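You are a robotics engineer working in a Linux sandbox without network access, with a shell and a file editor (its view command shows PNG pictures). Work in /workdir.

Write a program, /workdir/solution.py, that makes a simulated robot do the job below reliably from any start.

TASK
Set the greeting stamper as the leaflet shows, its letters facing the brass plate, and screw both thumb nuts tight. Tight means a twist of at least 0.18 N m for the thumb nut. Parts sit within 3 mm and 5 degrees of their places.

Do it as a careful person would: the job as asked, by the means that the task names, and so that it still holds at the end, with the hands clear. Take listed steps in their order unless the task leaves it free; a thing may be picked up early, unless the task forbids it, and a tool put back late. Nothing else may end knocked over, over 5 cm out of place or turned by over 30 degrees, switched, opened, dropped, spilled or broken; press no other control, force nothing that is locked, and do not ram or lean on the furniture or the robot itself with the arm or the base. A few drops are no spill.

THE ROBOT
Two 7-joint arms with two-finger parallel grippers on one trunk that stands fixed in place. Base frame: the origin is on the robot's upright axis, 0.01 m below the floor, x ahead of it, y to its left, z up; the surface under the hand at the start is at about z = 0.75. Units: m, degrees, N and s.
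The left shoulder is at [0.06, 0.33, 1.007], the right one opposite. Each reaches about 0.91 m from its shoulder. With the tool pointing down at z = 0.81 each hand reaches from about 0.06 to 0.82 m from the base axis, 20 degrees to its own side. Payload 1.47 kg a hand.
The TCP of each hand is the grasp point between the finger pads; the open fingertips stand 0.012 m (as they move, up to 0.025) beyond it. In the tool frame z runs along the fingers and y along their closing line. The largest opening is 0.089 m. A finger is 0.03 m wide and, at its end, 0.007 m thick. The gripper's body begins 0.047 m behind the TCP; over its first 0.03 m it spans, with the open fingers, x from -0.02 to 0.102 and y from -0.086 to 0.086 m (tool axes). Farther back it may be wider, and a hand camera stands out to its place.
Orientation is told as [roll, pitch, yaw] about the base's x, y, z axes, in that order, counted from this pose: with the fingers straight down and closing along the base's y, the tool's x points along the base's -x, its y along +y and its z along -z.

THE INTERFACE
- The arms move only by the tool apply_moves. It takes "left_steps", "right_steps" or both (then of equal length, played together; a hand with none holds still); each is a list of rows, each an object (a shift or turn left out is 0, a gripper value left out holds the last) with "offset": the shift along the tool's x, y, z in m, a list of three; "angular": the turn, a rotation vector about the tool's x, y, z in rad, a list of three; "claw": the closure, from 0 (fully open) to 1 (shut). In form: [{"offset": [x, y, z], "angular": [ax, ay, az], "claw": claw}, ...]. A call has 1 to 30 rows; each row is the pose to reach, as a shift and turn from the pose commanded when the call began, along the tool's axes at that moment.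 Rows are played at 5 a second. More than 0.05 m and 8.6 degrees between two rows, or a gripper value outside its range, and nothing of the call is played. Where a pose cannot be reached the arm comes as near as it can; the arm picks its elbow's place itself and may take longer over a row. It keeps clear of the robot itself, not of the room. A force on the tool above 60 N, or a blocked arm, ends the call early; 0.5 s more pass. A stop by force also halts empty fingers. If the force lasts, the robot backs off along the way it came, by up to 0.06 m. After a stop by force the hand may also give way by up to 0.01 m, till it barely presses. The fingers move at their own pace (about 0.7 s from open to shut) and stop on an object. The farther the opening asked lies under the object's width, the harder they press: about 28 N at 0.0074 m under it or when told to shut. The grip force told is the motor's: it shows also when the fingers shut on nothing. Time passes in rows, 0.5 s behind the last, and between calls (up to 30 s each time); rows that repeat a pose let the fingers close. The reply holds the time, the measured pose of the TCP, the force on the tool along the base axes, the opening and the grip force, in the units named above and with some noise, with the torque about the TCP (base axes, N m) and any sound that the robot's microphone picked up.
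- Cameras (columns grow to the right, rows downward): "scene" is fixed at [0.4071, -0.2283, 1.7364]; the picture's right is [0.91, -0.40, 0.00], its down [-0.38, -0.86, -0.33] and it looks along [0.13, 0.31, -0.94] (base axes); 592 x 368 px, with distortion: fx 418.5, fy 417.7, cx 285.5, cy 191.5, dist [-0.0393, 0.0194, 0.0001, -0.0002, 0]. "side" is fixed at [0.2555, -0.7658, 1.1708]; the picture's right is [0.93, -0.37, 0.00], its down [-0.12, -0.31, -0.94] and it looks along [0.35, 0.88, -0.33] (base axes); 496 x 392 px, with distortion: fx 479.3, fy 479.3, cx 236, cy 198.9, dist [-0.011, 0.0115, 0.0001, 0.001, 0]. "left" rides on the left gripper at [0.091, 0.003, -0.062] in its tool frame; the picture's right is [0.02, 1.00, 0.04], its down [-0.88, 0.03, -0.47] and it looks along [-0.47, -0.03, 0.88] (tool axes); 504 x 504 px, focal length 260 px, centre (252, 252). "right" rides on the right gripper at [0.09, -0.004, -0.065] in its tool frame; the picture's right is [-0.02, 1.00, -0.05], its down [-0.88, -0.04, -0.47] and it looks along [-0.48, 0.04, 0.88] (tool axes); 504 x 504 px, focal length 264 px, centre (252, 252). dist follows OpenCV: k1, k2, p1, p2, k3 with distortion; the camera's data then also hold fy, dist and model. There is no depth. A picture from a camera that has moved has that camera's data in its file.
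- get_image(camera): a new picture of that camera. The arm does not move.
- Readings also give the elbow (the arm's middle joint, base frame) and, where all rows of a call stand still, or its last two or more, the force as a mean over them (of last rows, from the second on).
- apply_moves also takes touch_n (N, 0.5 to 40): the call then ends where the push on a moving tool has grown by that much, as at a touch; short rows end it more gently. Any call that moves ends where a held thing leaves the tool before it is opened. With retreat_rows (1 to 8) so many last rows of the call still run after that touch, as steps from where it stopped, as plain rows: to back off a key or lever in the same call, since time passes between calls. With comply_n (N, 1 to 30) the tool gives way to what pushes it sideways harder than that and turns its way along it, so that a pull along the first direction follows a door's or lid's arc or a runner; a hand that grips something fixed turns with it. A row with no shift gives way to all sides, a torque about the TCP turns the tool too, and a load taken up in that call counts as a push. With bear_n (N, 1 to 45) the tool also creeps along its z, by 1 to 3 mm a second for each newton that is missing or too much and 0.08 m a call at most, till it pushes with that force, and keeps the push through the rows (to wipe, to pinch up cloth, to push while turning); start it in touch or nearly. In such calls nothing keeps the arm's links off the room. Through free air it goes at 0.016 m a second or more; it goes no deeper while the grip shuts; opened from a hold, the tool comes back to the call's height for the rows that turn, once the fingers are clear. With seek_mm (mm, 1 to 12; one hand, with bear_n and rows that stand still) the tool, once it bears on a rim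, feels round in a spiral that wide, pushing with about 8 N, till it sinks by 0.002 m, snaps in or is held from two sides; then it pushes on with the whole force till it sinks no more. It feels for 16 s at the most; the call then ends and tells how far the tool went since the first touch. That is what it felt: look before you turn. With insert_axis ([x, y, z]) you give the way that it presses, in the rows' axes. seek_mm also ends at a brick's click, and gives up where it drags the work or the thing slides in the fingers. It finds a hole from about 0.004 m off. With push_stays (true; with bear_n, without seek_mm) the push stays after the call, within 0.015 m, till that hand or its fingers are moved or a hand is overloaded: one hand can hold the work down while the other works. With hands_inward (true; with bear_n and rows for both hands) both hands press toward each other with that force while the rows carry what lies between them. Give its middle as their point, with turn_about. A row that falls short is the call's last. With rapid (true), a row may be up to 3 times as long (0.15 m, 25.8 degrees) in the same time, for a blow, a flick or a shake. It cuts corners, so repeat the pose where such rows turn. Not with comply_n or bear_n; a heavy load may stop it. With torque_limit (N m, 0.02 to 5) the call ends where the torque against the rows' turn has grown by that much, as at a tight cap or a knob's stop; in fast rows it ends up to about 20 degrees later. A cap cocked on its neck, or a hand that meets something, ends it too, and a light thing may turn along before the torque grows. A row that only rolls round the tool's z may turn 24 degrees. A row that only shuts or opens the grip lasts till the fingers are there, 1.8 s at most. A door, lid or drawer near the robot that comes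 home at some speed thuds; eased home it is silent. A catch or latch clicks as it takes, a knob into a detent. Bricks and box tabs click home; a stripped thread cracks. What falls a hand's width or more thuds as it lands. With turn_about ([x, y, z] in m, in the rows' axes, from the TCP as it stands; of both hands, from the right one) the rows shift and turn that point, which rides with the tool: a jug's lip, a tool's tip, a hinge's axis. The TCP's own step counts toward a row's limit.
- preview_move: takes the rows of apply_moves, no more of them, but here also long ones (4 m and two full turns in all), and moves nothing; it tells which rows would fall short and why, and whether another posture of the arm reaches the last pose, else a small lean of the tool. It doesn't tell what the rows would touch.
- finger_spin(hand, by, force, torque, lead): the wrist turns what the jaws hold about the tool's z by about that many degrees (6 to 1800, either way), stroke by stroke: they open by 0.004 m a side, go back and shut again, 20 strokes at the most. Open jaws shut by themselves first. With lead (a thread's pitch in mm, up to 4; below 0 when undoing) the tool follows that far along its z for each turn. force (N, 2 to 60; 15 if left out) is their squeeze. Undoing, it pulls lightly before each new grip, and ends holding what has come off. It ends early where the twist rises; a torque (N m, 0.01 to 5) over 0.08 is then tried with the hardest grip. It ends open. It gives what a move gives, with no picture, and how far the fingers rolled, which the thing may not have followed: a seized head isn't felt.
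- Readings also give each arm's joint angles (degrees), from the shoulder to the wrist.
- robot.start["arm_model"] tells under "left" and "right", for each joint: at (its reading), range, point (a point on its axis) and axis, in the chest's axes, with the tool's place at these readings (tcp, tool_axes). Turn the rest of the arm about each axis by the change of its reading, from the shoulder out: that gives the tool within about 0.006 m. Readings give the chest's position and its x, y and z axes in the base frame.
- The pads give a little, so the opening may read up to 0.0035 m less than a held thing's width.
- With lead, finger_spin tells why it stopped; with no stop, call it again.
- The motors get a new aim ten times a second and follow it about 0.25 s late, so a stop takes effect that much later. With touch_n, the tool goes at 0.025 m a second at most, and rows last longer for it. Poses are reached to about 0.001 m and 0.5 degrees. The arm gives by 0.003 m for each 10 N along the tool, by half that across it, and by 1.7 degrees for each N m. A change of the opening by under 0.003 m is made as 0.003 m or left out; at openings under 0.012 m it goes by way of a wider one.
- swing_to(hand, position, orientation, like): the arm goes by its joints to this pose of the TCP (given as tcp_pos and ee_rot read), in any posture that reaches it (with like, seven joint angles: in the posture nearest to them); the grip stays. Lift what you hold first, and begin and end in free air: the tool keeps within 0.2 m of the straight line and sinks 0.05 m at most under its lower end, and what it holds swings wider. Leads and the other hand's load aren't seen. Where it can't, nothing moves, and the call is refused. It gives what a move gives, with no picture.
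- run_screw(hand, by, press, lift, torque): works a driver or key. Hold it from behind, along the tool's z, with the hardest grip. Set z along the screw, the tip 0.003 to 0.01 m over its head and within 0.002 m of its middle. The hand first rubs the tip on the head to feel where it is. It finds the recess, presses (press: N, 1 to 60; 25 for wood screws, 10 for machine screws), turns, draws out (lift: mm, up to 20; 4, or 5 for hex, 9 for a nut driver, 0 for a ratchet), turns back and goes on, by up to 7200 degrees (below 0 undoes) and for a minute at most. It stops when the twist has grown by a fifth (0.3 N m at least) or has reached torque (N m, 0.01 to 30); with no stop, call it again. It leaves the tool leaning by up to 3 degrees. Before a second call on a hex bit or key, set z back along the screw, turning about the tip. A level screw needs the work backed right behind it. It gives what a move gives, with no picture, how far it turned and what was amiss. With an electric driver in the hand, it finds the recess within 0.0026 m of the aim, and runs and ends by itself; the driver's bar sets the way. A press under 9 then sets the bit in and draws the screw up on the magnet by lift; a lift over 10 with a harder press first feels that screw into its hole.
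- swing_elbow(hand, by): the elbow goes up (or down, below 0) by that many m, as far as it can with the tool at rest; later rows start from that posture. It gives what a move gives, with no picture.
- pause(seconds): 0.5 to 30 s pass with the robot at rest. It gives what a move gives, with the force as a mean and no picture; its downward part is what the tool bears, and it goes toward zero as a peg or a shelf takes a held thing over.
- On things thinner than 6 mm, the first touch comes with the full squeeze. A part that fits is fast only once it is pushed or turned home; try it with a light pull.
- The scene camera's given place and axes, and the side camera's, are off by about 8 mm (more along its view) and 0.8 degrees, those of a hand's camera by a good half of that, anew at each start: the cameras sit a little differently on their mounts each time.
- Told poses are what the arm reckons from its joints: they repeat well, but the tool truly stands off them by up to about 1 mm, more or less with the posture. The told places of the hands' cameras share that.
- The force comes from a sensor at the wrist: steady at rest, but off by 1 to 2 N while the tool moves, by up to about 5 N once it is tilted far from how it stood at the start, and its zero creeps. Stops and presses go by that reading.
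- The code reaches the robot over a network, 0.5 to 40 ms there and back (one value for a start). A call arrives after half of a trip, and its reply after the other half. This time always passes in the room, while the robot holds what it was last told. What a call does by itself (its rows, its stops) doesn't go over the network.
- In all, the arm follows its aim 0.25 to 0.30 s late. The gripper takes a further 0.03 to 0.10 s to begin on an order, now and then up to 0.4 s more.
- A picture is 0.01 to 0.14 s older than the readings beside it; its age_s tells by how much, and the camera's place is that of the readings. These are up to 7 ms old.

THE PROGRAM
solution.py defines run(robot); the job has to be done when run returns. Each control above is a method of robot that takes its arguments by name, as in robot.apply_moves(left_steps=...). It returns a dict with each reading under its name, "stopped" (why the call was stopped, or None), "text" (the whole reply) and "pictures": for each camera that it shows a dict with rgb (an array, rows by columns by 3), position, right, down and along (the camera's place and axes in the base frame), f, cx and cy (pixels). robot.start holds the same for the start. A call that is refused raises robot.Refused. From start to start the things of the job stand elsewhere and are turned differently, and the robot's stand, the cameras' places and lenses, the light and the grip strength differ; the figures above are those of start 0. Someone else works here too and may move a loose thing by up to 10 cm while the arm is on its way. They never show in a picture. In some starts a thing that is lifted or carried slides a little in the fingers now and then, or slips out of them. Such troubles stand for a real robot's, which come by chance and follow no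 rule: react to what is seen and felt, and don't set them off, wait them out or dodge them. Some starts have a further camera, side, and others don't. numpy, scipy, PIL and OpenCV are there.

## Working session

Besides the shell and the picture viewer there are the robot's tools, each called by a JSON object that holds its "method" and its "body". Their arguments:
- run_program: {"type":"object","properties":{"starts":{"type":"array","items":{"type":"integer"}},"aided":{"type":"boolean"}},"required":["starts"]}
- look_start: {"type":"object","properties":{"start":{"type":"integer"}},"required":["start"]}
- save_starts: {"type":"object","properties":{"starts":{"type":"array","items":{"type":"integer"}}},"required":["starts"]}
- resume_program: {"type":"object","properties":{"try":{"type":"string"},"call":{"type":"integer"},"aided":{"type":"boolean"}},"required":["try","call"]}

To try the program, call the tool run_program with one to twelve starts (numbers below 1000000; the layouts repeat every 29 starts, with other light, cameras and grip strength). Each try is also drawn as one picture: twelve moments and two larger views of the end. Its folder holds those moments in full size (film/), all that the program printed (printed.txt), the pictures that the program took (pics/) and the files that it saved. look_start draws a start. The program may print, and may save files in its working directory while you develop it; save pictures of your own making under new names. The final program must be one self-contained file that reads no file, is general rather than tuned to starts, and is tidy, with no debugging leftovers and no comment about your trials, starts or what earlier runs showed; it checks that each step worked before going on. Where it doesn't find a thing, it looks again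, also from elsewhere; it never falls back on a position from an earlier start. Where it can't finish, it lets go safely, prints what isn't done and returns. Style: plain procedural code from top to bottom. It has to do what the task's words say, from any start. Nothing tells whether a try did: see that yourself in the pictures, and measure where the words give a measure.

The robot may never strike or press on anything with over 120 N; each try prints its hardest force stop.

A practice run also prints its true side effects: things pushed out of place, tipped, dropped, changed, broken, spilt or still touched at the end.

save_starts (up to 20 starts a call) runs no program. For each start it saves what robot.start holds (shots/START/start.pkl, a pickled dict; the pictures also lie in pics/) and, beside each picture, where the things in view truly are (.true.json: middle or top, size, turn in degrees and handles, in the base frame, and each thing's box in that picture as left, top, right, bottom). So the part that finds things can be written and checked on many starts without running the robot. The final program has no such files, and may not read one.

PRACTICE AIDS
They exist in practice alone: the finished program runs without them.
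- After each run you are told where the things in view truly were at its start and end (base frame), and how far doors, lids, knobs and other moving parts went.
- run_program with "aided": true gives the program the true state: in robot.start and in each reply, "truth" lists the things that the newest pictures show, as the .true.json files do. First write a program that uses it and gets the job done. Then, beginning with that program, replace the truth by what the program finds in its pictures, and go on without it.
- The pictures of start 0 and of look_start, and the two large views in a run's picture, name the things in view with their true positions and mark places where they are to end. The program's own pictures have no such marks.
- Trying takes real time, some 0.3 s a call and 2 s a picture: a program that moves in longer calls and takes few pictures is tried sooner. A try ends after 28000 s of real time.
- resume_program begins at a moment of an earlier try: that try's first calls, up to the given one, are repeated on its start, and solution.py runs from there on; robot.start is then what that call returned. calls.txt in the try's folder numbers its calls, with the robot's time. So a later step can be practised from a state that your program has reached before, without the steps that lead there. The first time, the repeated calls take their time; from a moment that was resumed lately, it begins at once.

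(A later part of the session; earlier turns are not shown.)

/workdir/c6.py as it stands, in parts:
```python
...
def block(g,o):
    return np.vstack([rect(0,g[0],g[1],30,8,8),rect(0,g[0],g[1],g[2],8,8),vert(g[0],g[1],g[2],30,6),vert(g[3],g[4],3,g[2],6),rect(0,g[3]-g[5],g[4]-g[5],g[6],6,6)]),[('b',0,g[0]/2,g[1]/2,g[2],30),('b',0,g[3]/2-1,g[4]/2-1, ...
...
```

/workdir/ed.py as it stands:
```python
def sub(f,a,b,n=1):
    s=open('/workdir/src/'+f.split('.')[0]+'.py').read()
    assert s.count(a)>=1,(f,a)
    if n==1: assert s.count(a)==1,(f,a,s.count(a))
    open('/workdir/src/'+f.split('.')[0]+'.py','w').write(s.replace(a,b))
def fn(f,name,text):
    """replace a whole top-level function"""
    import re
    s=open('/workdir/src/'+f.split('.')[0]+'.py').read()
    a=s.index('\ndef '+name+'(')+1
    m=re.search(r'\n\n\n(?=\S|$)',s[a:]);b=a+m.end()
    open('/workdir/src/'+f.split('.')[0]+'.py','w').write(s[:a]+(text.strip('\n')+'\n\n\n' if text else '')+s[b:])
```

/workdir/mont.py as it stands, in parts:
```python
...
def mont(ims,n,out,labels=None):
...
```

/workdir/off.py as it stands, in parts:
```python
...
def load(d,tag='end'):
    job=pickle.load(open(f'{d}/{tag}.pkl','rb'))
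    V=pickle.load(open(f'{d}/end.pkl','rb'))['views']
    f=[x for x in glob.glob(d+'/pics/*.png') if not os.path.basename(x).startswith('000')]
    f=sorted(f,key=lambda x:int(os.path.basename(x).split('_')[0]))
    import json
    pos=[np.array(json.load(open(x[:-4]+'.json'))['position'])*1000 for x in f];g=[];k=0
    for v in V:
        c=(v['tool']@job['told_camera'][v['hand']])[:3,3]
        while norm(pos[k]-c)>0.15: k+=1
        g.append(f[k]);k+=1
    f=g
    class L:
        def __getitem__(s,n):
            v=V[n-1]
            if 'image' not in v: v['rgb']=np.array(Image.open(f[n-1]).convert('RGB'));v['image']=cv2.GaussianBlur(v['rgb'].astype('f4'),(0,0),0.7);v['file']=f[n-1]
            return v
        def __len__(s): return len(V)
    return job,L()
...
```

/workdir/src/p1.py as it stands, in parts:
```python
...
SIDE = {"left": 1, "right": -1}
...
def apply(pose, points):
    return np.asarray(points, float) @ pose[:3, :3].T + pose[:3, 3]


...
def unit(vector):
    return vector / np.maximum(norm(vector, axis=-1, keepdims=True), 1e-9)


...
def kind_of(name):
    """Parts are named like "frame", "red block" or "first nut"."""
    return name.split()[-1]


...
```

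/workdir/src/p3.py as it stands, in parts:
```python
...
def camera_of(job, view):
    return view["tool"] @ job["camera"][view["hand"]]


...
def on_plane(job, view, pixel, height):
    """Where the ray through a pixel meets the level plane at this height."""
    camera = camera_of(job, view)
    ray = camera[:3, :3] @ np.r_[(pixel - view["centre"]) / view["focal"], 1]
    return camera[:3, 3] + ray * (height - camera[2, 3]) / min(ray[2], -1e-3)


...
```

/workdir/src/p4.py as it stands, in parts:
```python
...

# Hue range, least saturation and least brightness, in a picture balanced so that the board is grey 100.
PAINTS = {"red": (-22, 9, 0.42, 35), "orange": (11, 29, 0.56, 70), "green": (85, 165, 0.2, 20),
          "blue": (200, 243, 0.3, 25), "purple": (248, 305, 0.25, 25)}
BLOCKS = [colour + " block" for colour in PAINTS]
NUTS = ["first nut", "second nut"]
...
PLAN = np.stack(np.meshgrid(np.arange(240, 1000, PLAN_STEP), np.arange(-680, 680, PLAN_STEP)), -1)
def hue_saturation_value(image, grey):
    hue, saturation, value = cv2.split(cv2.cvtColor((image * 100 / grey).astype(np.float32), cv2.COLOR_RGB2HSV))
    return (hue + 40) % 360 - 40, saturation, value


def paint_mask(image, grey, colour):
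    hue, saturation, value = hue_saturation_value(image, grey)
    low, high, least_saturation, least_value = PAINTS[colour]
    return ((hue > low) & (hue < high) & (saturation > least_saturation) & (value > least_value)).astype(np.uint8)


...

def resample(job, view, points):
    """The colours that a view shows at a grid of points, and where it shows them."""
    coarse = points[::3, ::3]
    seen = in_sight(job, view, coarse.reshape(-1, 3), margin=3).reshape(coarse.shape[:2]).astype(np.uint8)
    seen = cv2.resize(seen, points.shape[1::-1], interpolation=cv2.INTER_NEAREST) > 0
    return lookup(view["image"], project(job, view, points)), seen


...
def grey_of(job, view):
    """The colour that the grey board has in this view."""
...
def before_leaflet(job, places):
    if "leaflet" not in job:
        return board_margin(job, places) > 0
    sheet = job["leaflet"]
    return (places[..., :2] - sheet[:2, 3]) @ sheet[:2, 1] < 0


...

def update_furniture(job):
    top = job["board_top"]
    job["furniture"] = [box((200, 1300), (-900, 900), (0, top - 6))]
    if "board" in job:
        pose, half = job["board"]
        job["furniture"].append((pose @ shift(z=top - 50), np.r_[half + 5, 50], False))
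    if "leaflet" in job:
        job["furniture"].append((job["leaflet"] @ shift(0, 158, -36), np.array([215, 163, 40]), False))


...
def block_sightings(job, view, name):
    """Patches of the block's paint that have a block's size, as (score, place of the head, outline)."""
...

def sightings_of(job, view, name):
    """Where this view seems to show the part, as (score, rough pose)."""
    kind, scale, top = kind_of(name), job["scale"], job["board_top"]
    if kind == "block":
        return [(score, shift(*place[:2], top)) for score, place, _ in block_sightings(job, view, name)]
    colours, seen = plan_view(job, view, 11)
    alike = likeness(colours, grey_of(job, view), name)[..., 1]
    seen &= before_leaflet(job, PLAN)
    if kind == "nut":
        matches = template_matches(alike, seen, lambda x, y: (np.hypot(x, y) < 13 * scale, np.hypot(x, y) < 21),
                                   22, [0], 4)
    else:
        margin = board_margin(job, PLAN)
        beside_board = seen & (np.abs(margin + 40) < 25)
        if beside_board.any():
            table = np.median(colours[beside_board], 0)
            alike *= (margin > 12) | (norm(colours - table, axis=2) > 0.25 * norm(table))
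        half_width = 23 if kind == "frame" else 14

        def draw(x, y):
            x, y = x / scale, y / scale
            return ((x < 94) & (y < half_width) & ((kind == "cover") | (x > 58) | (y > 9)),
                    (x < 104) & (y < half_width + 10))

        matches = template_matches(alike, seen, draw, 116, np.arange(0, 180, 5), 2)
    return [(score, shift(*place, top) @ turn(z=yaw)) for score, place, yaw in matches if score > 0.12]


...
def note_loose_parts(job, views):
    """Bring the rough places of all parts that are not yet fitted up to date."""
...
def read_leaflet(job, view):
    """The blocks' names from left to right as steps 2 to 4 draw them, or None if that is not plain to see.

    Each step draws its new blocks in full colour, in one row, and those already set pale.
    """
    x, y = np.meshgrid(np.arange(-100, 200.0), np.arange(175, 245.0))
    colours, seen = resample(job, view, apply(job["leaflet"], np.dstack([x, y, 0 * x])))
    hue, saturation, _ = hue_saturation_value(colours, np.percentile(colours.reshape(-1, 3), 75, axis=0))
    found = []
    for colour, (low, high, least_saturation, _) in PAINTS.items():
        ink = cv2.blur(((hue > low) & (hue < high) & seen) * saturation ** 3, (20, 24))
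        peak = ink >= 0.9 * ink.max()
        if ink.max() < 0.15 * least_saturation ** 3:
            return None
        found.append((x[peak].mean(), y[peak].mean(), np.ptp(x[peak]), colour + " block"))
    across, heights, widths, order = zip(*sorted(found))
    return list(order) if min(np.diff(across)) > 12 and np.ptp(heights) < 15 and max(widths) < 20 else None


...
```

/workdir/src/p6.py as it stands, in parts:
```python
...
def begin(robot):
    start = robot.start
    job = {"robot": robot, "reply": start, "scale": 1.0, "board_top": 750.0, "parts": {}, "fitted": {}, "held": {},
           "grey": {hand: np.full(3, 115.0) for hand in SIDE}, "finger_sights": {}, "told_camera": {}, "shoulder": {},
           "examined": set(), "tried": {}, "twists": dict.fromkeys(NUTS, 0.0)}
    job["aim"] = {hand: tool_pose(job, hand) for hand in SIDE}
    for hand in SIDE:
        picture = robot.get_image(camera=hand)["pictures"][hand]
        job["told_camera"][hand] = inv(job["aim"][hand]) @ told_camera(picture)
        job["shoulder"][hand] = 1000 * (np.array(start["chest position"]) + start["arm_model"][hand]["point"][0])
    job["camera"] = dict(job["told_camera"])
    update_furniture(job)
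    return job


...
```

```bash
cd /workdir && cat > t27.py <<'E'
from off import *
D=pickle.load(open('v/c1.pkl','rb'))+pickle.load(open('v/c2.pkl','rb'))
runs=sorted({r[0] for r in D},key=lambda k:int(k.split('start')[1]))
for nm in ('green block','blue block','purple block'):
    M=[]
    for k in {(r[0],r[2]) for r in D}:
        h=np.array([[x[0,0] for x in hue_saturation_value(r[4][None,None],r[5])] for r in D if (r[0],r[2])==k and r[3]==nm and r[6]<330])
        if len(h)>1: M.append(np.median(h,0))
    print(nm,np.sort(M,0)[[0,1,2,-3,-2,-1]].T.round(2).tolist())
ims=[]
for d in runs:
    job,V=load('runs/'+d,'red')
    PAINTS['red']=(-22,15,0.42,35)
    S=[]
    for n in (1,2,3,4,6,7,8,9):
        v=V[n]
        for sc,place,hull in block_sightings(job,v,'red block'):
            m=cv2.fillConvexPoly(np.zeros(v['image'].shape[:2],'u1'),hull.astype(np.int32),1)&paint_mask(v['image'],grey_of(job,v),'red')
            h,s,_=hue_saturation_value(v['image'],grey_of(job,v))
            near=min(job['parts'],key=lambda k:norm(job['parts'][k][:2,3]-place[:2]))
            S.append('%s%s:%.0f/%.0f/%.0f'%(v['hand'][0],near[0].upper() if norm(job['parts'][near][:2,3]-place[:2])<20 else '?',np.median(h[m>0]),100*np.median(s[m>0]),100*sc))
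    PAINTS['red']=(-22,9,0.42,35)
    # leaflet
    x, y = np.meshgrid(np.arange(-100, 200.0), np.arange(175, 245.0))
    v=V[45 if d=='052_start8' else 19]
    colours, seen = resample(job, v, apply(job["leaflet"], np.dstack([x, y, 0 * x])))
    hue, saturation, _ = hue_saturation_value(colours, np.percentile(colours.reshape(-1, 3), 75, axis=0))
    L=[]
    for colour, (low, high, ls, _) in PAINTS.items():
        ink = cv2.blur(((hue > low) & (hue < high) & seen) * saturation ** 3, (20, 24))
        i,j=np.unravel_index(ink.argmax(),ink.shape)
        w=(slice(max(i-8,0),i+8),slice(j-6,j+6));m=saturation[w]>np.median(saturation[w])
        L.append('%.0f/%.1f'%(np.median(hue[w][m]),ink.max()/(0.15*ls**3)))
    print(d[9:],' '.join(S),'||',' '.join(L))
    ims.append(np.clip(cv2.resize(colours[::-1,:,::-1],None,fx=1.5,fy=1.5),0,255).astype('u1'))
mont(ims,4,'v/a.png',[d[9:] for d in runs])
E
python t27.py
```

```text
green block [[111.81999969482422, 111.9000015258789, 112.43000030517578, 132.4499969482422, 132.91000366210938, 136.63999938964844], [0.18000000715255737, 0.30000001192092896, 0.30000001192092896, 0.4099999964237213, 0.4099999964237213, 0.4399999976158142], [51.060001373291016, 53.33000183105469, 54.61000061035156, 86.5199966430664, 89.8499984741211, 110.91999816894531]]
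blue block [[221.10000610351562, 221.38999938964844, 222.88999938964844, 229.50999450683594, 230.17999267578125, 251.25999450683594], [0.0, 0.009999999776482582, 0.33000001311302185, 0.6000000238418579, 0.6000000238418579, 0.6399999856948853], [63.88999938964844, 64.30999755859375, 71.22000122070312, 111.69000244140625, 118.97000122070312, 126.98999786376953]]
purple block [[260.6600036621094, 267.20001220703125, 269.0799865722656, 277.5799865722656, 278.07000732421875, 278.92999267578125], [0.25999999046325684, 0.30000001192092896, 0.4000000059604645, 0.49000000953674316, 0.49000000953674316, 0.5], [60.45000076293945, 65.70999908447266, 66.26000213623047, 101.83000183105469, 108.81999969482422, 112.04000091552734]]
0 l?:6/73/85 r?:-1/64/87 r?:-2/61/83 r?:-3/71/79 r?:-1/67/86 || 7/12.6 25/10.8 132/15.1 228/18.6 270/24.8
1 l?:8/55/63 lR:-4/67/87 lR:-3/57/82 rR:-1/63/88 rR:-2/59/84 rR:-1/70/85 rR:-0/65/83 || 0/5.0 18/5.6 111/4.4 225/8.1 267/13.4
2 lR:-2/64/85 lR:-3/62/81 lR:-2/65/86 lR:-1/62/88 rO:14/52/17 rR:-3/70/88 rR:-3/65/81 || -2/9.9 18/9.9 113/13.3 224/15.9 265/24.3
3 l?:3/53/42 lR:-3/68/94 l?:2/53/50 lR:-3/65/90 lR:-3/67/90 rR:-0/70/81 rR:-0/72/78 || 5/8.8 22/10.7 117/11.2 227/18.5 270/21.3
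4 l?:11/57/42 lR:4/64/83 rR:6/66/76 rR:7/65/79 || 1/6.0 20/7.7 121/7.5 226/10.1 266/17.1
5 lR:1/65/81 l?:9/61/69 lR:1/56/88 rR:-3/55/68 rR:-1/49/55 || 3/10.3 22/11.5 118/13.3 225/17.8 266/23.0
6 l?:2/52/41 l?:2/54/65 lR:1/68/82 rR:-3/67/88 rO:14/58/83 rR:-2/66/82 || -2/11.0 18/10.9 109/18.1 224/20.9 266/26.8
8 l?:10/56/39 l?:10/57/56 lR:4/71/81 rR:3/58/89 rR:5/65/82 || 3/8.6 23/9.1 132/12.6 225/16.4 265/20.0
9 l?:8/62/68 lR:2/66/91 lR:1/70/85 lR:2/73/86 || 3/11.9 22/11.7 126/17.2 225/21.6 267/27.1
10 lR:1/55/57 l?:0/53/68 lR:1/56/85 lR:0/65/90 lR:1/61/60 rR:4/68/77 || 3/8.8 22/9.3 123/11.2 226/15.9 266/22.0
11 l?:10/59/66 lR:2/65/83 lR:2/56/89 rR:-2/51/51 || 4/7.2 23/7.2 125/8.7 227/12.5 268/15.7
12 l?:10/61/54 lR:3/65/81 rR:3/60/87 rR:2/62/44 rR:3/70/87 rR:4/65/86 || 6/10.4 23/12.6 120/14.4 227/18.0 267/25.0
13 l?:12/57/30 lR:-0/61/92 l?:12/59/47 lR:-1/57/87 lR:-1/63/89 lR:-0/62/87 r?:14/54/19 rR:-3/68/80 rR:-3/65/85 || -3/5.9 15/7.5 107/7.2 225/12.8 264/17.1
14 l?:12/62/52 lR:12/78/45 lR:11/72/82 rR:6/62/88 rR:5/71/51 rR:5/66/87 || 10/2.0 27/10.9 123/8.0 229/13.8 271/14.4
15 l?:4/52/57 r?:4/64/62 r?:5/68/69 || -3/8.1 18/7.7 124/10.6 224/15.9 262/17.7
16 l?:11/66/11 lR:9/73/93 lR:9/72/91 lR:9/70/85 || 7/12.7 25/13.9 130/22.0 227/24.3 268/27.1
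17 l?:9/54/17 lR:4/57/86 l?:9/53/56 lR:3/58/83 lR:4/71/56 lR:4/69/83 rR:3/70/62 || -4/8.7 17/8.1 120/15.4 222/18.1 263/22.3
18 l?:10/63/67 lR:5/65/84 lR:4/71/88 lR:4/67/91 || 7/10.9 25/11.3 135/16.0 230/13.7 269/23.0
20 l?:10/61/63 l?:-1/66/70 r?:-0/65/64 r?:-1/66/70 || 1/6.7 19/8.5 119/7.9 225/13.7 265/18.7
22 l?:13/43/37 l?:12/42/19 l?:12/43/58 l?:12/42/36 l?:11/42/2 l?:3/55/65 l?:12/43/31 l?:11/42/35 l?:12/43/58 l?:12/43/27 r?:10/42/41 r?:11/42/19 r?:11/42/39 r?:10/42/29 r?:10/42/55 r?:10/43/25 r?:10/42/40 r?:10/42/12 r?:10/42/25 r?:10/42/61 rR:1/59/86 || -1/7.9 20/8.0 123/13.0 224/17.4 265/20.0
26 l?:8/52/54 lR:-4/55/70 lO:14/51/55 l?:8/55/67 lR:-4/53/83 lR:-4/65/6 lR:-3/62/66 || -5/4.8 14/5.1 115/5.2 223/10.2 264/14.7
27 l?:2/50/56 l?:-1/52/54 lR:4/56/87 rR:7/69/80 rR:8/61/82 || 3/4.4 21/7.0 124/5.6 225/10.8 265/16.8
```

View /workdir/v/a.png

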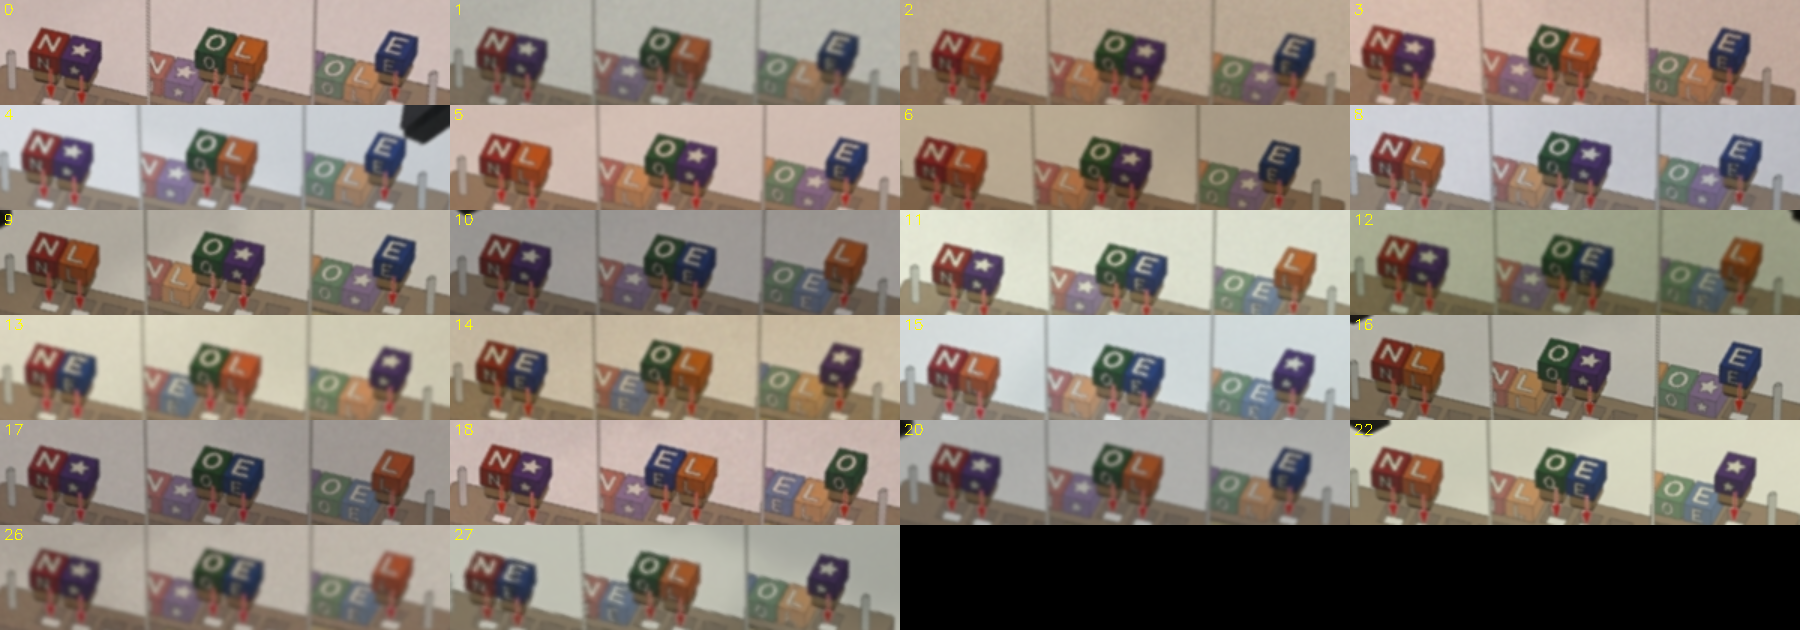

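```bash
cd /workdir && grep -n "hue_saturation_value\|paint_mask\|likeness(\|paint_blobs\|block_sightings\|blob_middle\|PAINTS" src/p*.py; cat src/p5.py
```

```text
src/p4.py:4:PAINTS = {"red": (-22, 9, 0.42, 35), "orange": (11, 29, 0.56, 70), "green": (85, 165, 0.2, 20),
src/p4.py:6:BLOCKS = [colour + " block" for colour in PAINTS]
src/p4.py:12:def hue_saturation_value(image, grey):
src/p4.py:17:def paint_mask(image, grey, colour):
src/p4.py:18:    hue, saturation, value = hue_saturation_value(image, grey)
src/p4.py:19:    low, high, least_saturation, least_value = PAINTS[colour]
src/p4.py:23:def likeness(image, grey, name):
src/p4.py:25:    hue, saturation, value = hue_saturation_value(image, grey)
src/p4.py:27:        head = paint_mask(image, grey, name.split()[0])
src/p4.py:83:        _, saturation, value = hue_saturation_value(cv2.blur(colours, (3, 3)), grey_of(job, view))
src/p4.py:156:def paint_blobs(job, view, colour):
src/p4.py:158:    mask = paint_mask(view["image"], grey_of(job, view), colour)
src/p4.py:164:def blob_middle(hull):
src/p4.py:169:def block_sightings(job, view, name):
src/p4.py:172:    for hull in paint_blobs(job, view, name.split()[0]):
src/p4.py:173:        place = on_plane(job, view, blob_middle(hull), job["board_top"] + 18)
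src/p4.py:186:        return [(score, shift(*place[:2], top)) for score, place, _ in block_sightings(job, view, name)]
src/p4.py:188:    alike = likeness(colours, grey_of(job, view), name)[..., 1]
src/p4.py:301:                    for layer in (view["image"], likeness(view["image"], grey_of(job, view), name)))
src/p4.py:313:        alike = likeness(view["image"], grey_of(job, view), name)[..., 0]
src/p4.py:352:    misfit, (low, high, _, _) = 0.0, PAINTS[name.split()[0]]
src/p4.py:361:            hue, saturation, _ = hue_saturation_value(colours, grey_of(job, view))
src/p4.py:542:    hue, saturation, _ = hue_saturation_value(colours, np.percentile(colours.reshape(-1, 3), 75, axis=0))
src/p4.py:544:    for colour, (low, high, least_saturation, _) in PAINTS.items():
# ---------------------------------------------------------------- choosing grasps
# A grip is the tool's pose in the part's frame. job["held"][hand] is the part's name and its pose in the tool frame.

APPROACH = 45
FINGER_GAP = 6
WOUND_BACK = {"left": 320, "right": 170}


def grips_for(job, name):
    """The ways to hold a loose part, as (awkwardness, grip, width), the plainest first.

    It is taken across its head or, if small and tumbled, end to end.
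    A bite tells how far its middle lies beside the pads' middle and how far the fingertips reach past it.
    """
    kind, scale, upright = kind_of(name), job["scale"], job["parts"][name][2, 2] > 0.99
    height, length, yaw_step, bites = {"block": (HEAD_MIDDLE, BLOCK_TOP, 90, ((0, 5), (7, 5), (10, 5), (10, 1))),
                                       "nut": (8.2, 13, 15, ((0, 4), (6, 4), (10, 4), (14.2, 2.8))),
                                       "cover": (45, 0, 15, ((0, 10), (8, 6)))}[kind]
    holds = [(0.2 * abs(wrap(yaw - 90, 180)) * (kind == "cover"), shift(z=height * scale) @ turn(z=yaw),
              {"block": 22 if yaw % 180 else 28, "nut": 26, "cover": 30}[kind]) for yaw in range(0, 360, yaw_step)]
    if length and not upright:
        holds += [(30, shift(z=length * scale / 2) @ turn(x=angle), length) for angle in (-90, 90)]
    pitches = range(-60, 61, 10) if upright and kind != "block" else np.arange(-180, 180, 7.5)
    bites = sorted({(side * offset, depth) for offset, depth in bites for side in (-1, 1)})
    grips, body = [], solids_of(job, name, np.eye(4))[1:2]
    for (cost, hold, width), pitch, (offset, depth) in itertools.product(holds, pitches, bites):
        grip = hold @ turn(y=pitch) @ DOWN @ shift(offset, 0, depth * scale - fingertip(width * scale))
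        if kind != "cover" or clearance(apply(grip, gripper_points(width + 2 * FINGER_GAP)), body) > 3:
            grips.append((cost + abs(pitch) + 1.5 * abs(offset) + 30 / depth, grip, width * scale))
    return sorted(grips, key=lambda grip: grip[0])


def frame_grip(job, yaw, along, pitch):
    """A way to hold the frame across its base, as (awkwardness, grip, width)."""
    width = 46 * job["scale"]
    tips = shift(along * job["scale"], 0, 4 + 16 * np.sin(np.radians(abs(pitch))))
    grip = turn(z=yaw) @ tips @ turn(y=pitch) @ DOWN @ shift(z=-fingertip(width))
    return 0.3 * abs(pitch) + 0.1 * abs(along), grip, width


def room_for(job, hand, tool, width, solids):
    """The hand's clearance when it takes or lets go of something at this tool pose; zero if it can't be there.

    More is asked of a plan than of a hand that already holds the part.
    """
    if tool[2, 2] > -0.48 or not reachable(job, hand, tool):
        return 0.0
    shut, spread = (hand_points(job, hand, opening) for opening in (width, width + 2 * FINGER_GAP))
    room, least = clearance(apply(tool, shut), solids), 0.2 if hand in job["held"] else 1.5
    if room > least:
        room = min(room, clearance(apply(tool, np.vstack([spread, spread - 22 * UP])), solids))
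    return room if room > least else 0.0


def seats_for(job, name, seat):
    """The poses, alike by the part's symmetry, at which it enters a seat given in the frame's own axes."""
    yaws = {"nut": range(0, 360, 10), "cover": (0, 180)}.get(kind_of(name), (0,))
    return [job["parts"]["frame"] @ seat @ turn(z=yaw) for yaw in yaws]


def best_entry(job, hand, name, seat, grip, width):
    """The seat's pose that suits this grip best and what it costs, or None if the grip can't seat the part."""
    lean = norm(lean_of(-grip[:3, 2]))
    if lean > {"nut": 4, "cover": 32, "block": 24}[kind_of(name)] or (name in NUTS and norm(grip[:2, 3]) > 2):
        return None
    solids = other_solids(job, name) + job["furniture"]
    roll = WOUND_BACK[hand] if name in NUTS else 180
    for pose in sorted(seats_for(job, name, seat), key=lambda pose: abs(posture(job, hand, pose @ grip)[3] - roll)):
        room = room_for(job, hand, pose @ grip, width, solids)
        if room:
            return pose, 12 / room + 0.1 * max(posture(job, hand, pose @ grip)[1] - 560, 0)
    return None


def free_grips(job, name, pose, grips):
    """Yield those of the grips with which a hand can take the part from this pose, as (cost, hand, grip, width).

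    A grip that was tried at that very place before costs more, so that a failure isn't repeated.
    """
    others = other_solids(job, name)
    for (cost, grip, width), hand in itertools.product(grips, SIDE):
        tool = pose @ grip
        room = room_for(job, hand, tool, width, others + job["furniture"])
        if room:
            beside = clearance(apply(tool, gripper_points(round(width + 2 * FINGER_GAP))), others)
            stretch = max(posture(job, hand, tool)[1] - 560, 0)
            repeats = sum(np.less(apart(tool, tried), (12, 25)).all() for tried in job["tried"].get(name, ()))
            yield cost + 12 / room + 60 / beside + 0.1 * stretch + 50 * repeats, hand, grip, width


def nearer_hand(job, point):
    return min(SIDE, key=lambda hand: norm(point - job["shoulder"][hand]))


def free_spots(job, name, seat):
    """Places on the board to set a part down, handy for the hand that will seat it, as (cost, place)."""
    board, half = job["board"]
    target = apply(job["parts"]["frame"], seat[:3, 3])
    shoulder, solids = job["shoulder"][nearer_hand(job, target)], other_solids(job, name)
    places = apply(board, trial_grid((*(half - 30), 0), (20, 20, 1)) + UP * job["board_top"])
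    spots = [(max(norm((place - shoulder)[:2]), 580) + 0.1 * norm(place - target), place)
             for place in places if clearance(place[None], solids) >= 40]
    return sorted(spots, key=lambda spot: spot[0])


def resting_faces(job, hand, name, grip, width):
    """Yield the ways to set down a part held like this, the most upright first, as (cost, pose over the origin).

    Leaning fingers may leave it a little tilted and, a flat nut, a few mm short of the board, to settle by itself.
    """
    outline = surface_points(solids_of(job, name, np.eye(4)), 9)
    tilts = {"block": (0, 12, 90, 115, 180), "nut": (0, 25, 90, 180),
             "cover": (0, 20, 90) if abs(grip[0, 1]) > 0.99 else (0,)}[kind_of(name)]
    axes = np.eye(3)[:2] if abs(grip[2, 1]) > 0.5 else [unit(grip[:3, 1] * [1, 1, 0])]
    for angle, axis in itertools.product(sorted({side * tilt for tilt in tilts for side in (-1, 1)}, key=abs), axes):
        face = turn(*angle * axis)
        tool, foot = face @ grip, apply(face, outline)[:, 2].min()
        settling = max(foot + 1.6 - apply(tool, hand_points(job, hand, width))[:, 2].min(), 0)
        if tool[2, 2] < -0.48 and abs(tool[2, 1]) < 0.2 and settling <= 7.5 * (name in NUTS) + 2 * (hand in job["held"]):
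            yield 500 * (1 - face[2, 2]) + 10 * settling, shift(z=settling - foot) @ face


def can_be_righted(job, pose, solids):
    """Can a hand lean far enough over the head of a part that lies like this to stand it up?"""
    tool = shift(*pose[:3, 3] + 20 * UP) @ turn(z=bearing(pose[:3, 2])) @ shift(40) @ turn(y=60) @ DOWN
    return pose[2, 2] > 0.5 or any(room_for(job, hand, tool, 30, solids) for hand in SIDE)


def best_stop(job, hand, name, grip, width, spots):
    """Where and how to set down a part held like this, upright if possible, as (cost, pose); or None."""
    others, outline = other_solids(job, name), surface_points(solids_of(job, name, np.eye(4)), 9)
    yaws = np.array([turn(z=yaw) for yaw in range(0, 360, 15)])
    spots = [spot for spot in spots if norm((spot[1] - job["shoulder"][hand])[:2]) < 850]
    for (face_cost, face), (cost, place) in itertools.product(resting_faces(job, hand, name, grip, width), spots):
        poses = [pose for pose in shift(*place) @ yaws @ face
                 if reachable(job, hand, pose @ grip) and board_margin(job, apply(pose, outline)).min() > 8]
        poses.sort(key=lambda pose: (not can_be_righted(job, pose, others), abs(posture(job, hand, pose @ grip)[3] - 90)))
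        for pose in poses:
            if (clearance(apply(pose, outline), others) > 28 and room_for(job, hand, pose @ grip, width, others) > 10
                    and room_for(job, hand, pose @ grip, width, job["furniture"])):
                return cost + face_cost + 100 * (not can_be_righted(job, pose, others)), pose
    return None


def choose_grip(job, name, seat, straight=True):
    """A hand, grip and width that take the part straight to its seat or else to a better place; or None."""
    pose = shift(z=max(-ground_gap(job, name, job["parts"][name]), 0)) @ job["parts"][name]
    options = sorted(free_grips(job, name, pose, grips_for(job, name)), key=lambda option: option[0])
    plans = []
    for cost, hand, grip, width in options if straight else ():
        if plans and cost > min(plan[0] for plan in plans):
            break
        entry = best_entry(job, hand, name, seat, grip, width)
        if entry:
            plans.append((cost + entry[1], hand, grip, width))
    if not plans:
        spots = free_spots(job, name, seat)
        for cost, hand, grip, width in options:
            stop = best_stop(job, hand, name, grip, width, spots)
            if stop:
                plans.append((cost + stop[0], hand, grip, width))
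                if stop[1][2, 2] > 0.9 and len(plans) >= 6:
                    break
    return min(plans, key=lambda plan: plan[0])[1:] if plans else None


# ---------------------------------------------------------------- handling the parts

def creep(job, hand, target, step, force=4):
    """Move slowly until the target or a touch. Returns how far short of the target the tool stopped."""
    glide(job, hand, target, step=step, touch_n=force)
    return apart(tool_pose(job, hand), target)[0]


def let_go(job, hand):
    """Open the fingers a little, draw them back along their length and open them fully."""
    set_opening(job, hand, opening_of(job, hand) + 2 * FINGER_GAP)
    if hand in job["held"]:
        name, in_hand = job["held"].pop(hand)
        put(job, name, tool_pose(job, hand) @ in_hand)
    glide(job, hand, job["aim"][hand] @ shift(z=-30), step=6)
    rise(job, hand, max(job["board_top"] + 125 - job["aim"][hand][2, 3], 10))
    set_opening(job, hand, FULL_OPENING)


def pick(job, hand, name, grip, width):
    """Look at the part once more from close by, then go down and grip it. True if the fingers hold it."""
    pose = job["parts"][name]
    job["tried"].setdefault(name, []).append(pose @ grip)
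    views = look_from(job, hand, pose @ grip @ shift(z=-APPROACH))
    yaw_range = 0 if name in NUTS else 3
    if views:
        pose, quality = fit_part(job, views, name, pose, (3, 3, 0, 0, 0, yaw_range), (3, 3, 0.3, 0, 0, yaw_range))
    if not views or quality < 0.42:
        return False
    put(job, name, pose)
    set_opening(job, hand, width + 2 * FINGER_GAP)
    glide(job, hand, pose @ grip @ shift(z=-25), step=8)
    if creep(job, hand, pose @ grip, 2.5) > 2.5:
        glide(job, hand, job["aim"][hand] @ shift(z=-APPROACH), step=10)
        set_opening(job, hand, FULL_OPENING)
        return False
    if not -5 < set_opening(job, hand, max(width - 12, 0)) - width < 2:
        set_opening(job, hand, width + FINGER_GAP)
        let_go(job, hand)
        return False
    in_hand = inv(tool_pose(job, hand)) @ pose
    centring = shift(y=-apply(in_hand, grip[:3, 3])[1])
    job["held"][hand], job["grip_width"] = (name, moved_to(inv(grip), (centring @ in_hand)[:3, 3])), width
    return True


def still_held(job, hand):
    return opening_of(job, hand) > job["grip_width"] - 7


def check_hold(job, hand, view):
    """Measure how the part sits in the fingers; the cover swivels on its knob. False if it has slid or is gone."""
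    name, in_hand = job["held"][hand]
    expected, axes = view["tool"] @ in_hand, view["tool"] @ shift(*middle_of(job, name, in_hand))
    if name == "cover":
        expected, _ = fit_part(job, [view], name, expected, (0, 0, 0, 0, 0, 15), (0, 0, 0, 0, 0, 15), expected)
    spread = np.array([0.5, 0.1, 0.1, 0.2, 0.2, 1 if name == "cover" else 0.3])
    pose, quality = fit_part(job, [view], name, expected, (0,) * 6, spread, axes)
    slid, slid_quality = fit_part(job, [view], name, expected, (0, 0, 12, 0, 0, 0), spread + [0, 0, 12, 0, 0, 0], axes)
    has_slid = slid_quality > max(quality, 0.45) and apart(expected, slid)[0] > 2
    if has_slid or quality > 0.45:
        job["parts"][name] = slid if has_slid else pose
        job["held"][hand] = name, inv(view["tool"]) @ job["parts"][name]
    return quality > 0.45 and not has_slid and still_held(job, hand)


def refit_frame(job, views, reach=4):
    """Update the frame's pose from new views. False if it isn't near where it was."""
    pose = moved_to(job["parts"]["frame"], [*job["parts"]["frame"][:2, 3], job["board_top"]])
    pose, quality = fit_part(job, views, "frame", pose, (reach, reach, 0, 0, 0, reach * 0.7), (10, 10, 1, 0, 0, 10))
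    if quality > 0.45:
        put(job, "frame", pose)
    return quality > 0.45


def set_aside(job, hand, seat):
    """Set the held part down on a free spot from which it can be taken anew."""
    name, in_hand = job["held"][hand]
    stop = best_stop(job, hand, name, inv(in_hand), job["grip_width"], free_spots(job, name, seat))
    if stop and still_held(job, hand):
        tool = stop[1] @ inv(in_hand)
        if travel(job, hand, shift(z=60) @ tool) and creep(job, hand, shift(z=8) @ tool, 5) < 2:
            creep(job, hand, shift(z=-3) @ tool, 1)
    let_go(job, hand)


def line_up(job, hand, seat, height):
    """Hover with the held part over its seat and look at both. Returns the tool pose that seats it, or None."""
    name, looked = held_by(job, hand), False
    for _ in range(4):
        grip = inv(job["held"][hand][1])
        entry = best_entry(job, hand, name, seat, grip, job["grip_width"])
        if entry is None or looked:
            return entry and entry[0] @ grip
        hover = shift(z=height) @ entry[0] @ grip
        if norm((hover - job["aim"][hand])[:2, 3]) < 10 and hover[2, 3] < job["aim"][hand][2, 3] + 3:
            glide(job, hand, moved_to(hover, np.r_[hover[:2, 3], job["aim"][hand][2, 3]]))
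            arrived = not glide(job, hand, hover, step=8)
        else:
            arrived = travel(job, hand, hover)
        view = take_view(job, hand)
        if not (check_hold(job, hand, view) and arrived):
            break
        looked = refit_frame(job, [view])
        if not looked and not confirm_frame(job):
            break
    return None


def insert(job, hand, seat, depth):
    """Lower the held part this deep into its seat, feeling for it where it lands on the rim. True if it is home."""
    high = job["board_top"] + 70 - apply(job["parts"]["frame"], seat[:3, 3])[2]
    if line_up(job, hand, seat, max(high, depth + 20)) is None:
        return False
    for _ in range(4):
        tool = line_up(job, hand, seat, depth + 5)
        if tool is None:
            return False
        glide(job, hand, shift(z=depth + 3) @ tool, step=1)
        creep(job, hand, shift(z=-1.5) @ tool, min(depth / 4, 1.2), force=10)
        if tool_pose(job, hand)[2, 3] > tool[2, 3] + 3 and still_held(job, hand):
            play(job, hand, [job["aim"][hand]] * 3, bear_n=8, seek_mm=3, insert_axis=(-tool[2, :3]).tolist())
        if tool_pose(job, hand)[2, 3] < tool[2, 3] + 3 and still_held(job, hand):
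            return True
        rise(job, hand, tool[2, 3] + depth + 5 - job["aim"][hand][2, 3])
    return False


def is_seated(job, name, seat, hands=SIDE):
    """Look from the plate's side whether the part sits in its seat, and a block with its letter to the front.

    If so, it is noted as fitted: a nut at the height at which it is seen on its stud.
    """
    pose = job["parts"][name]
    if apart(pose, job["parts"]["frame"] @ seat)[0] > 8:
        return False
    views = view_facing(job, middle_of(job, name, pose), -job["parts"]["frame"][:3, 1], 75, hands)
    if not views or not refit_frame(job, views, 6):
        return False
    wanted, travel_range = min(seats_for(job, name, seat), key=lambda other: apart(other, pose)[1]), 2 * (name in NUTS)
    pose, quality = fit_part(job, views, name, wanted, (0, 0, travel_range, 0, 0, 0), (1, 0.3, 2, 1, 1, 1),
                             moved_to(job["parts"]["frame"], wanted[:3, 3]))
    distance, angle = apart(pose, wanted)
    faces_front = name not in BLOCKS or (lettering_misfit(job, views, name, pose)
                                         < min(lettering_misfit(job, views, name, pose @ turn(z=180)), 0.5))
    if quality < 0.45 or distance > 2 + travel_range or angle > 4 or not faces_front:
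        return False
    job["fitted"][name] = shift(z=(pose - wanted)[2, 3] * (name in NUTS)) @ seat
    put(job, "frame", job["parts"]["frame"])
    return True
```

```bash
cd /workdir && cp -r src src_bak6 && python - <<'E'
from ed import *
sub('p4','''# Hue range, least saturation and least brightness, in a picture balanced so that the board is grey 100.
PAINTS = {"red": (-22, 9, 0.42, 35), "orange": (11, 29, 0.56, 70),''','''# Hue range, least saturation and least brightness, where the board is grey 100 and the red paint has RED_HUE.
RED_HUE = 2
PAINTS = {"red": (-22, 10, 0.42, 35), "orange": (12, 30, 0.56, 70),''')
s=open('src/p4.py').read()
a=s.index('def paint_mask');b=s.index('def resample')
s=s[:a]+'''def tones_of(job, view, colours=None):
    """Hue, saturation and value of a view, or of colours taken from it, with light and camera evened out."""
    hue, saturation, value = hue_saturation_value(view["image"] if colours is None else colours, grey_of(job, view))
    return hue - job["hue_shift"][view["hand"]], saturation, value


def paint_mask(tones, name):
    hue, saturation, value = tones
    low, high, least_saturation, least_value = PAINTS[name.split()[0]]
    return ((hue > low) & (hue < high) & (saturation > least_saturation) & (value > least_value)).astype(np.uint8)


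def likeness(tones, name):
    """For each pixel, how much it looks like the part's head and like its body; about 0.35 is neutral."""
    hue, saturation, value = tones
    if name in BLOCKS:
        head = paint_mask(tones, name)
        body = 0.35 - head
    elif name in NUTS:
        head = body = np.clip(1.7 - np.abs(hue - 40) / 9, 0, 1) * np.clip((saturation - 0.35) / 0.35, 0, 1.2)
    else:
        body = np.clip((saturation - 0.1) / 0.2, 0, 1) * (np.abs(hue - 22) < 25)
        head = body * np.clip((value - 70) / 55, 0, 1)
    return np.dstack([head, body]).astype(np.float32)


'''+s[b:]
a=s.index('def paint_blobs');b=s.index('def sightings_of')
s=s[:a]+'''def block_sightings(job, view, name):
    """Patches of the block's paint that have a block's size, as (score, place of the head, hue)."""
    sightings, camera, tones = [], camera_of(job, view), tones_of(job, view)
    paint = paint_mask(tones, name)
    patches = cv2.morphologyEx(cv2.medianBlur(paint, 3), cv2.MORPH_CLOSE, np.ones((5, 5)))
    for outline in cv2.findContours(patches, cv2.RETR_EXTERNAL, cv2.CHAIN_APPROX_SIMPLE)[0]:
        hull = cv2.convexHull(outline)
        moments = cv2.moments(hull)
        if moments["m00"] <= 30:
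            continue
        place = on_plane(job, view, np.array([moments["m10"], moments["m01"]]) / moments["m00"], job["board_top"] + 18)
        ray = apply(inv(camera), place)
        area = moments["m00"] * (ray[2] / view["focal"]) ** 2 * unit(ray)[2] / job["scale"] ** 2
        roundness = 4 * np.pi * moments["m00"] / cv2.arcLength(hull, True) ** 2
        if 150 < area < 1500 and roundness > 0.55 and before_leaflet(job, place) and place[0] > PLAN[0, 0, 0]:
            hue = np.median(tones[0][cv2.fillConvexPoly(0 * paint, hull, 1) * paint > 0])
            sightings.append((roundness - 0.4 * abs(np.log(area / 720)), place, hue))
    return sightings


def tune_hues(job, views):
    """Red and orange lie close and shift together with light and camera, so set each camera's hues by the red block."""
    widening = 6.0
    job["hue_shift"] = dict.fromkeys(SIDE, widening)
    sightings = [(score - hue / 80, place, hue + widening - RED_HUE, view["hand"])
                 for view in views for score, place, hue in block_sightings(job, view, "red block")]
    sightings.sort(key=lambda sighting: -sighting[0])
    shifts = [(value, hand) for _, place, value, hand in sightings if norm(place - sightings[0][1]) < 25]
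    for hand in SIDE:
        own = [value for value, seen_by in shifts if seen_by == hand]
        job["hue_shift"][hand] = np.clip(np.median(own or [value for value, _ in shifts] or [0.0]), -9, 12)


'''+s[b:]
open('src/p4.py','w').write(s)
sub('p4','hue_saturation_value(cv2.blur(colours, (3, 3)), grey_of(job, view))','tones_of(job, view, cv2.blur(colours, (3, 3)))')
sub('p4','likeness(colours, grey_of(job, view), name)','likeness(tones_of(job, view, colours), name)')
sub('p4','likeness(view["image"], grey_of(job, view), name)','likeness(tones_of(job, view), name)',2)
sub('p4','hue_saturation_value(colours, grey_of(job, view))','tones_of(job, view, colours)')
sub('p4','''    found = []
    for colour, (low, high, least_saturation, _) in PAINTS.items():
        ink = cv2.blur(((hue > low) & (hue < high) & seen) * saturation ** 3, (20, 24))
''','''
    def ink_within(low, high):
        return cv2.blur(((hue > low) & (hue < high) & seen) * saturation ** 3, (20, 24))

    red = max(range(-10, 16), key=lambda h: ink_within(h - 4, h + 4).max() * ink_within(h + 15, h + 23).max())
    found = []
    for colour, (low, high, least_saturation, _) in PAINTS.items():
        ink = ink_within(low + red - RED_HUE, high + red - RED_HUE)
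''')
sub('p6','''           "grey": {hand: np.full(3, 115.0) for hand in SIDE}, "finger_sights": {}, "told_camera": {}, "shoulder": {},
           "examined": set(), "tried": {}, "twists": dict.fromkeys(NUTS, 0.0)}''','''           "grey": dict.fromkeys(SIDE, np.full(3, 115.0)), "hue_shift": dict.fromkeys(SIDE, 0.0), "finger_sights": {},
           "told_camera": {}, "shoulder": {}, "examined": set(), "tried": {}, "twists": dict.fromkeys(NUTS, 0.0)}''')
sub('p6','''    update_furniture(job)
    note_loose_parts(job, views)''','''    update_furniture(job)
    tune_hues(job, views)
    note_loose_parts(job, views)''')
E
sed -i "s/^    V=pickle.load(open(f'{d}\/end.pkl','rb'))\['views'\]/    job.setdefault('hue_shift',dict.fromkeys(SIDE,0.0))\n&/" off.py
cat > t28.py <<'E'
from off import *
import json
for d in sys.argv[1:]:
    n=int(d.split('start')[1])
    T=json.load(open(glob.glob(f'shots/{n}/pics/*scene*.true.json')[0]))['things']
    job,V=load('runs/'+d,'red')
    views=[V[k] for k in (1,2,3,4,6,7,8,9)]
    tune_hues(job,views)
    job['parts']={'frame':job['parts']['frame']}
    note_loose_parts(job,views)
    s=''
    for name in BLOCKS+['cover']+NUTS:
        key=name.split()[0] if name in BLOCKS else kind_of(name)
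        t=[np.array(x['centre'][:2])*1000 for x in T if key in x['name']]
        s+=' %s %s'%(name[:3],'-' if name not in job['parts'] else '?' if not t else '%.0f'%min(norm(job['parts'][name][:2,3]-p) for p in t))
    o=read_leaflet(job,V[45 if d=='052_start8' else 19])
    print(n,'%.0f %.0f'%tuple(job['hue_shift'].values()),s,''.join(x[0] for x in o or []),''.join(x['name'][0] for x in T if 'block' in x['name']))
E
export OMP_NUM_THREADS=1
python t28.py 053_start6 053_start11 053_start13 053_start14 053_start17 053_start18 052_start8 052_start2 052_start4 052_start5 052_start9 > a.txt 2>&1 &
python t28.py 035_start10 035_start12 035_start15 035_start16 035_start20 035_start26 029_start1 023_start22 023_start27 022_start0 022_start3 > b.txt 2>&1; wait; cat a.txt b.txt
```

```text
6 -1 -5  red 3 ora 3 gre 3 blu 5 pur 6 cov 3 fir 6 sec 6 rogpb rogpb
11 0 -4  red 2 ora 4 gre 0 blu 2 pur 1 cov 4 fir 3 sec 4 rpgbo rpgbo
13 -2 -5  red 5 ora 6 gre 4 blu 2 pur 3 cov 6 fir 0 sec 2 rbgop rbgop
14 10 3  red 3 ora 2 gre 3 blu 3 pur 5 cov 5 fir 1 sec 1 rbgop rbgop
17 2 1  red 1 ora 0 gre 2 blu 2 pur 2 cov 6 fir 5 sec 5 rpgbo rpgbo
18 2 2  red 3 ora 2 gre 2 blu 3 pur 1 cov 3 fir 1 sec 3 rpbog rpbog
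8 2 2  red 0 ora 6 gre 6 blu 8 pur 6 cov 4 fir 1 sec 1 rogpb rogpb
2 -4 -5  red 5 ora 3 gre 5 blu 3 pur 4 cov 5 fir 2 sec 2 rogpb rogpb
4 2 5  red 1 ora 1 gre 5 blu 0 pur 7 cov 5 fir 3 sec 2 rpgob rpgob
5 -1 -4  red 2 ora 2 gre 3 blu 2 pur 1 cov 4 fir 3 sec 4 rogpb rogpb
9 -0 -0  red 2 ora 1 gre 3 blu 5 pur 4 cov 2 fir 1 sec 4 rogpb rogpb
10 -1 2  red 2 ora 1 gre 3 blu 1 pur 2 cov 3 fir 3 sec 1 rpgbo rpgbo
12 1 1  red 3 ora 1 gre 5 blu 8 pur 8 cov 5 fir 2 sec 3 rpgbo rpgbo
15 2 2  red 10 ora 2 gre 5 blu 3 pur 2 cov 4 fir 2 sec 6 rogbp rogbp
16 7 7  red 6 ora 11 gre 3 blu 3 pur 2 cov 2 fir 2 sec 1 rogpb rogpb
20 -3 -2  red 8 ora 2 gre 1 blu 2 pur 2 cov 4 fir 1 sec 4 rpgob rpgob
26 -6 -6  red 2 ora 2 gre 5 blu 2 pur 5 cov 3 fir 2 sec 2 rpgbo rpgbo
1 -6 -3  red 3 ora 2 gre 8 blu 0 pur 5 cov 5 fir 2 sec 5 rpgob rpgob
22 -1 -1  red 2 ora 1 gre 6 blu 8 pur 5 cov 3 fir 4 sec 6 rogbp rogbp
27 2 6  red 0 ora 2 gre 3 blu 3 pur 5 cov 7 fir 4 sec 3 rbgop rbgop
0 4 -4  red 5 ora 6 gre 4 blu 3 pur 9 cov 3 fir 2 sec 0 rpgob rpgob
3 -5 -2  red 6 ora 2 gre 4 blu 3 pur 7 cov 5 fir 2 sec 3 rpgob rpgob
```

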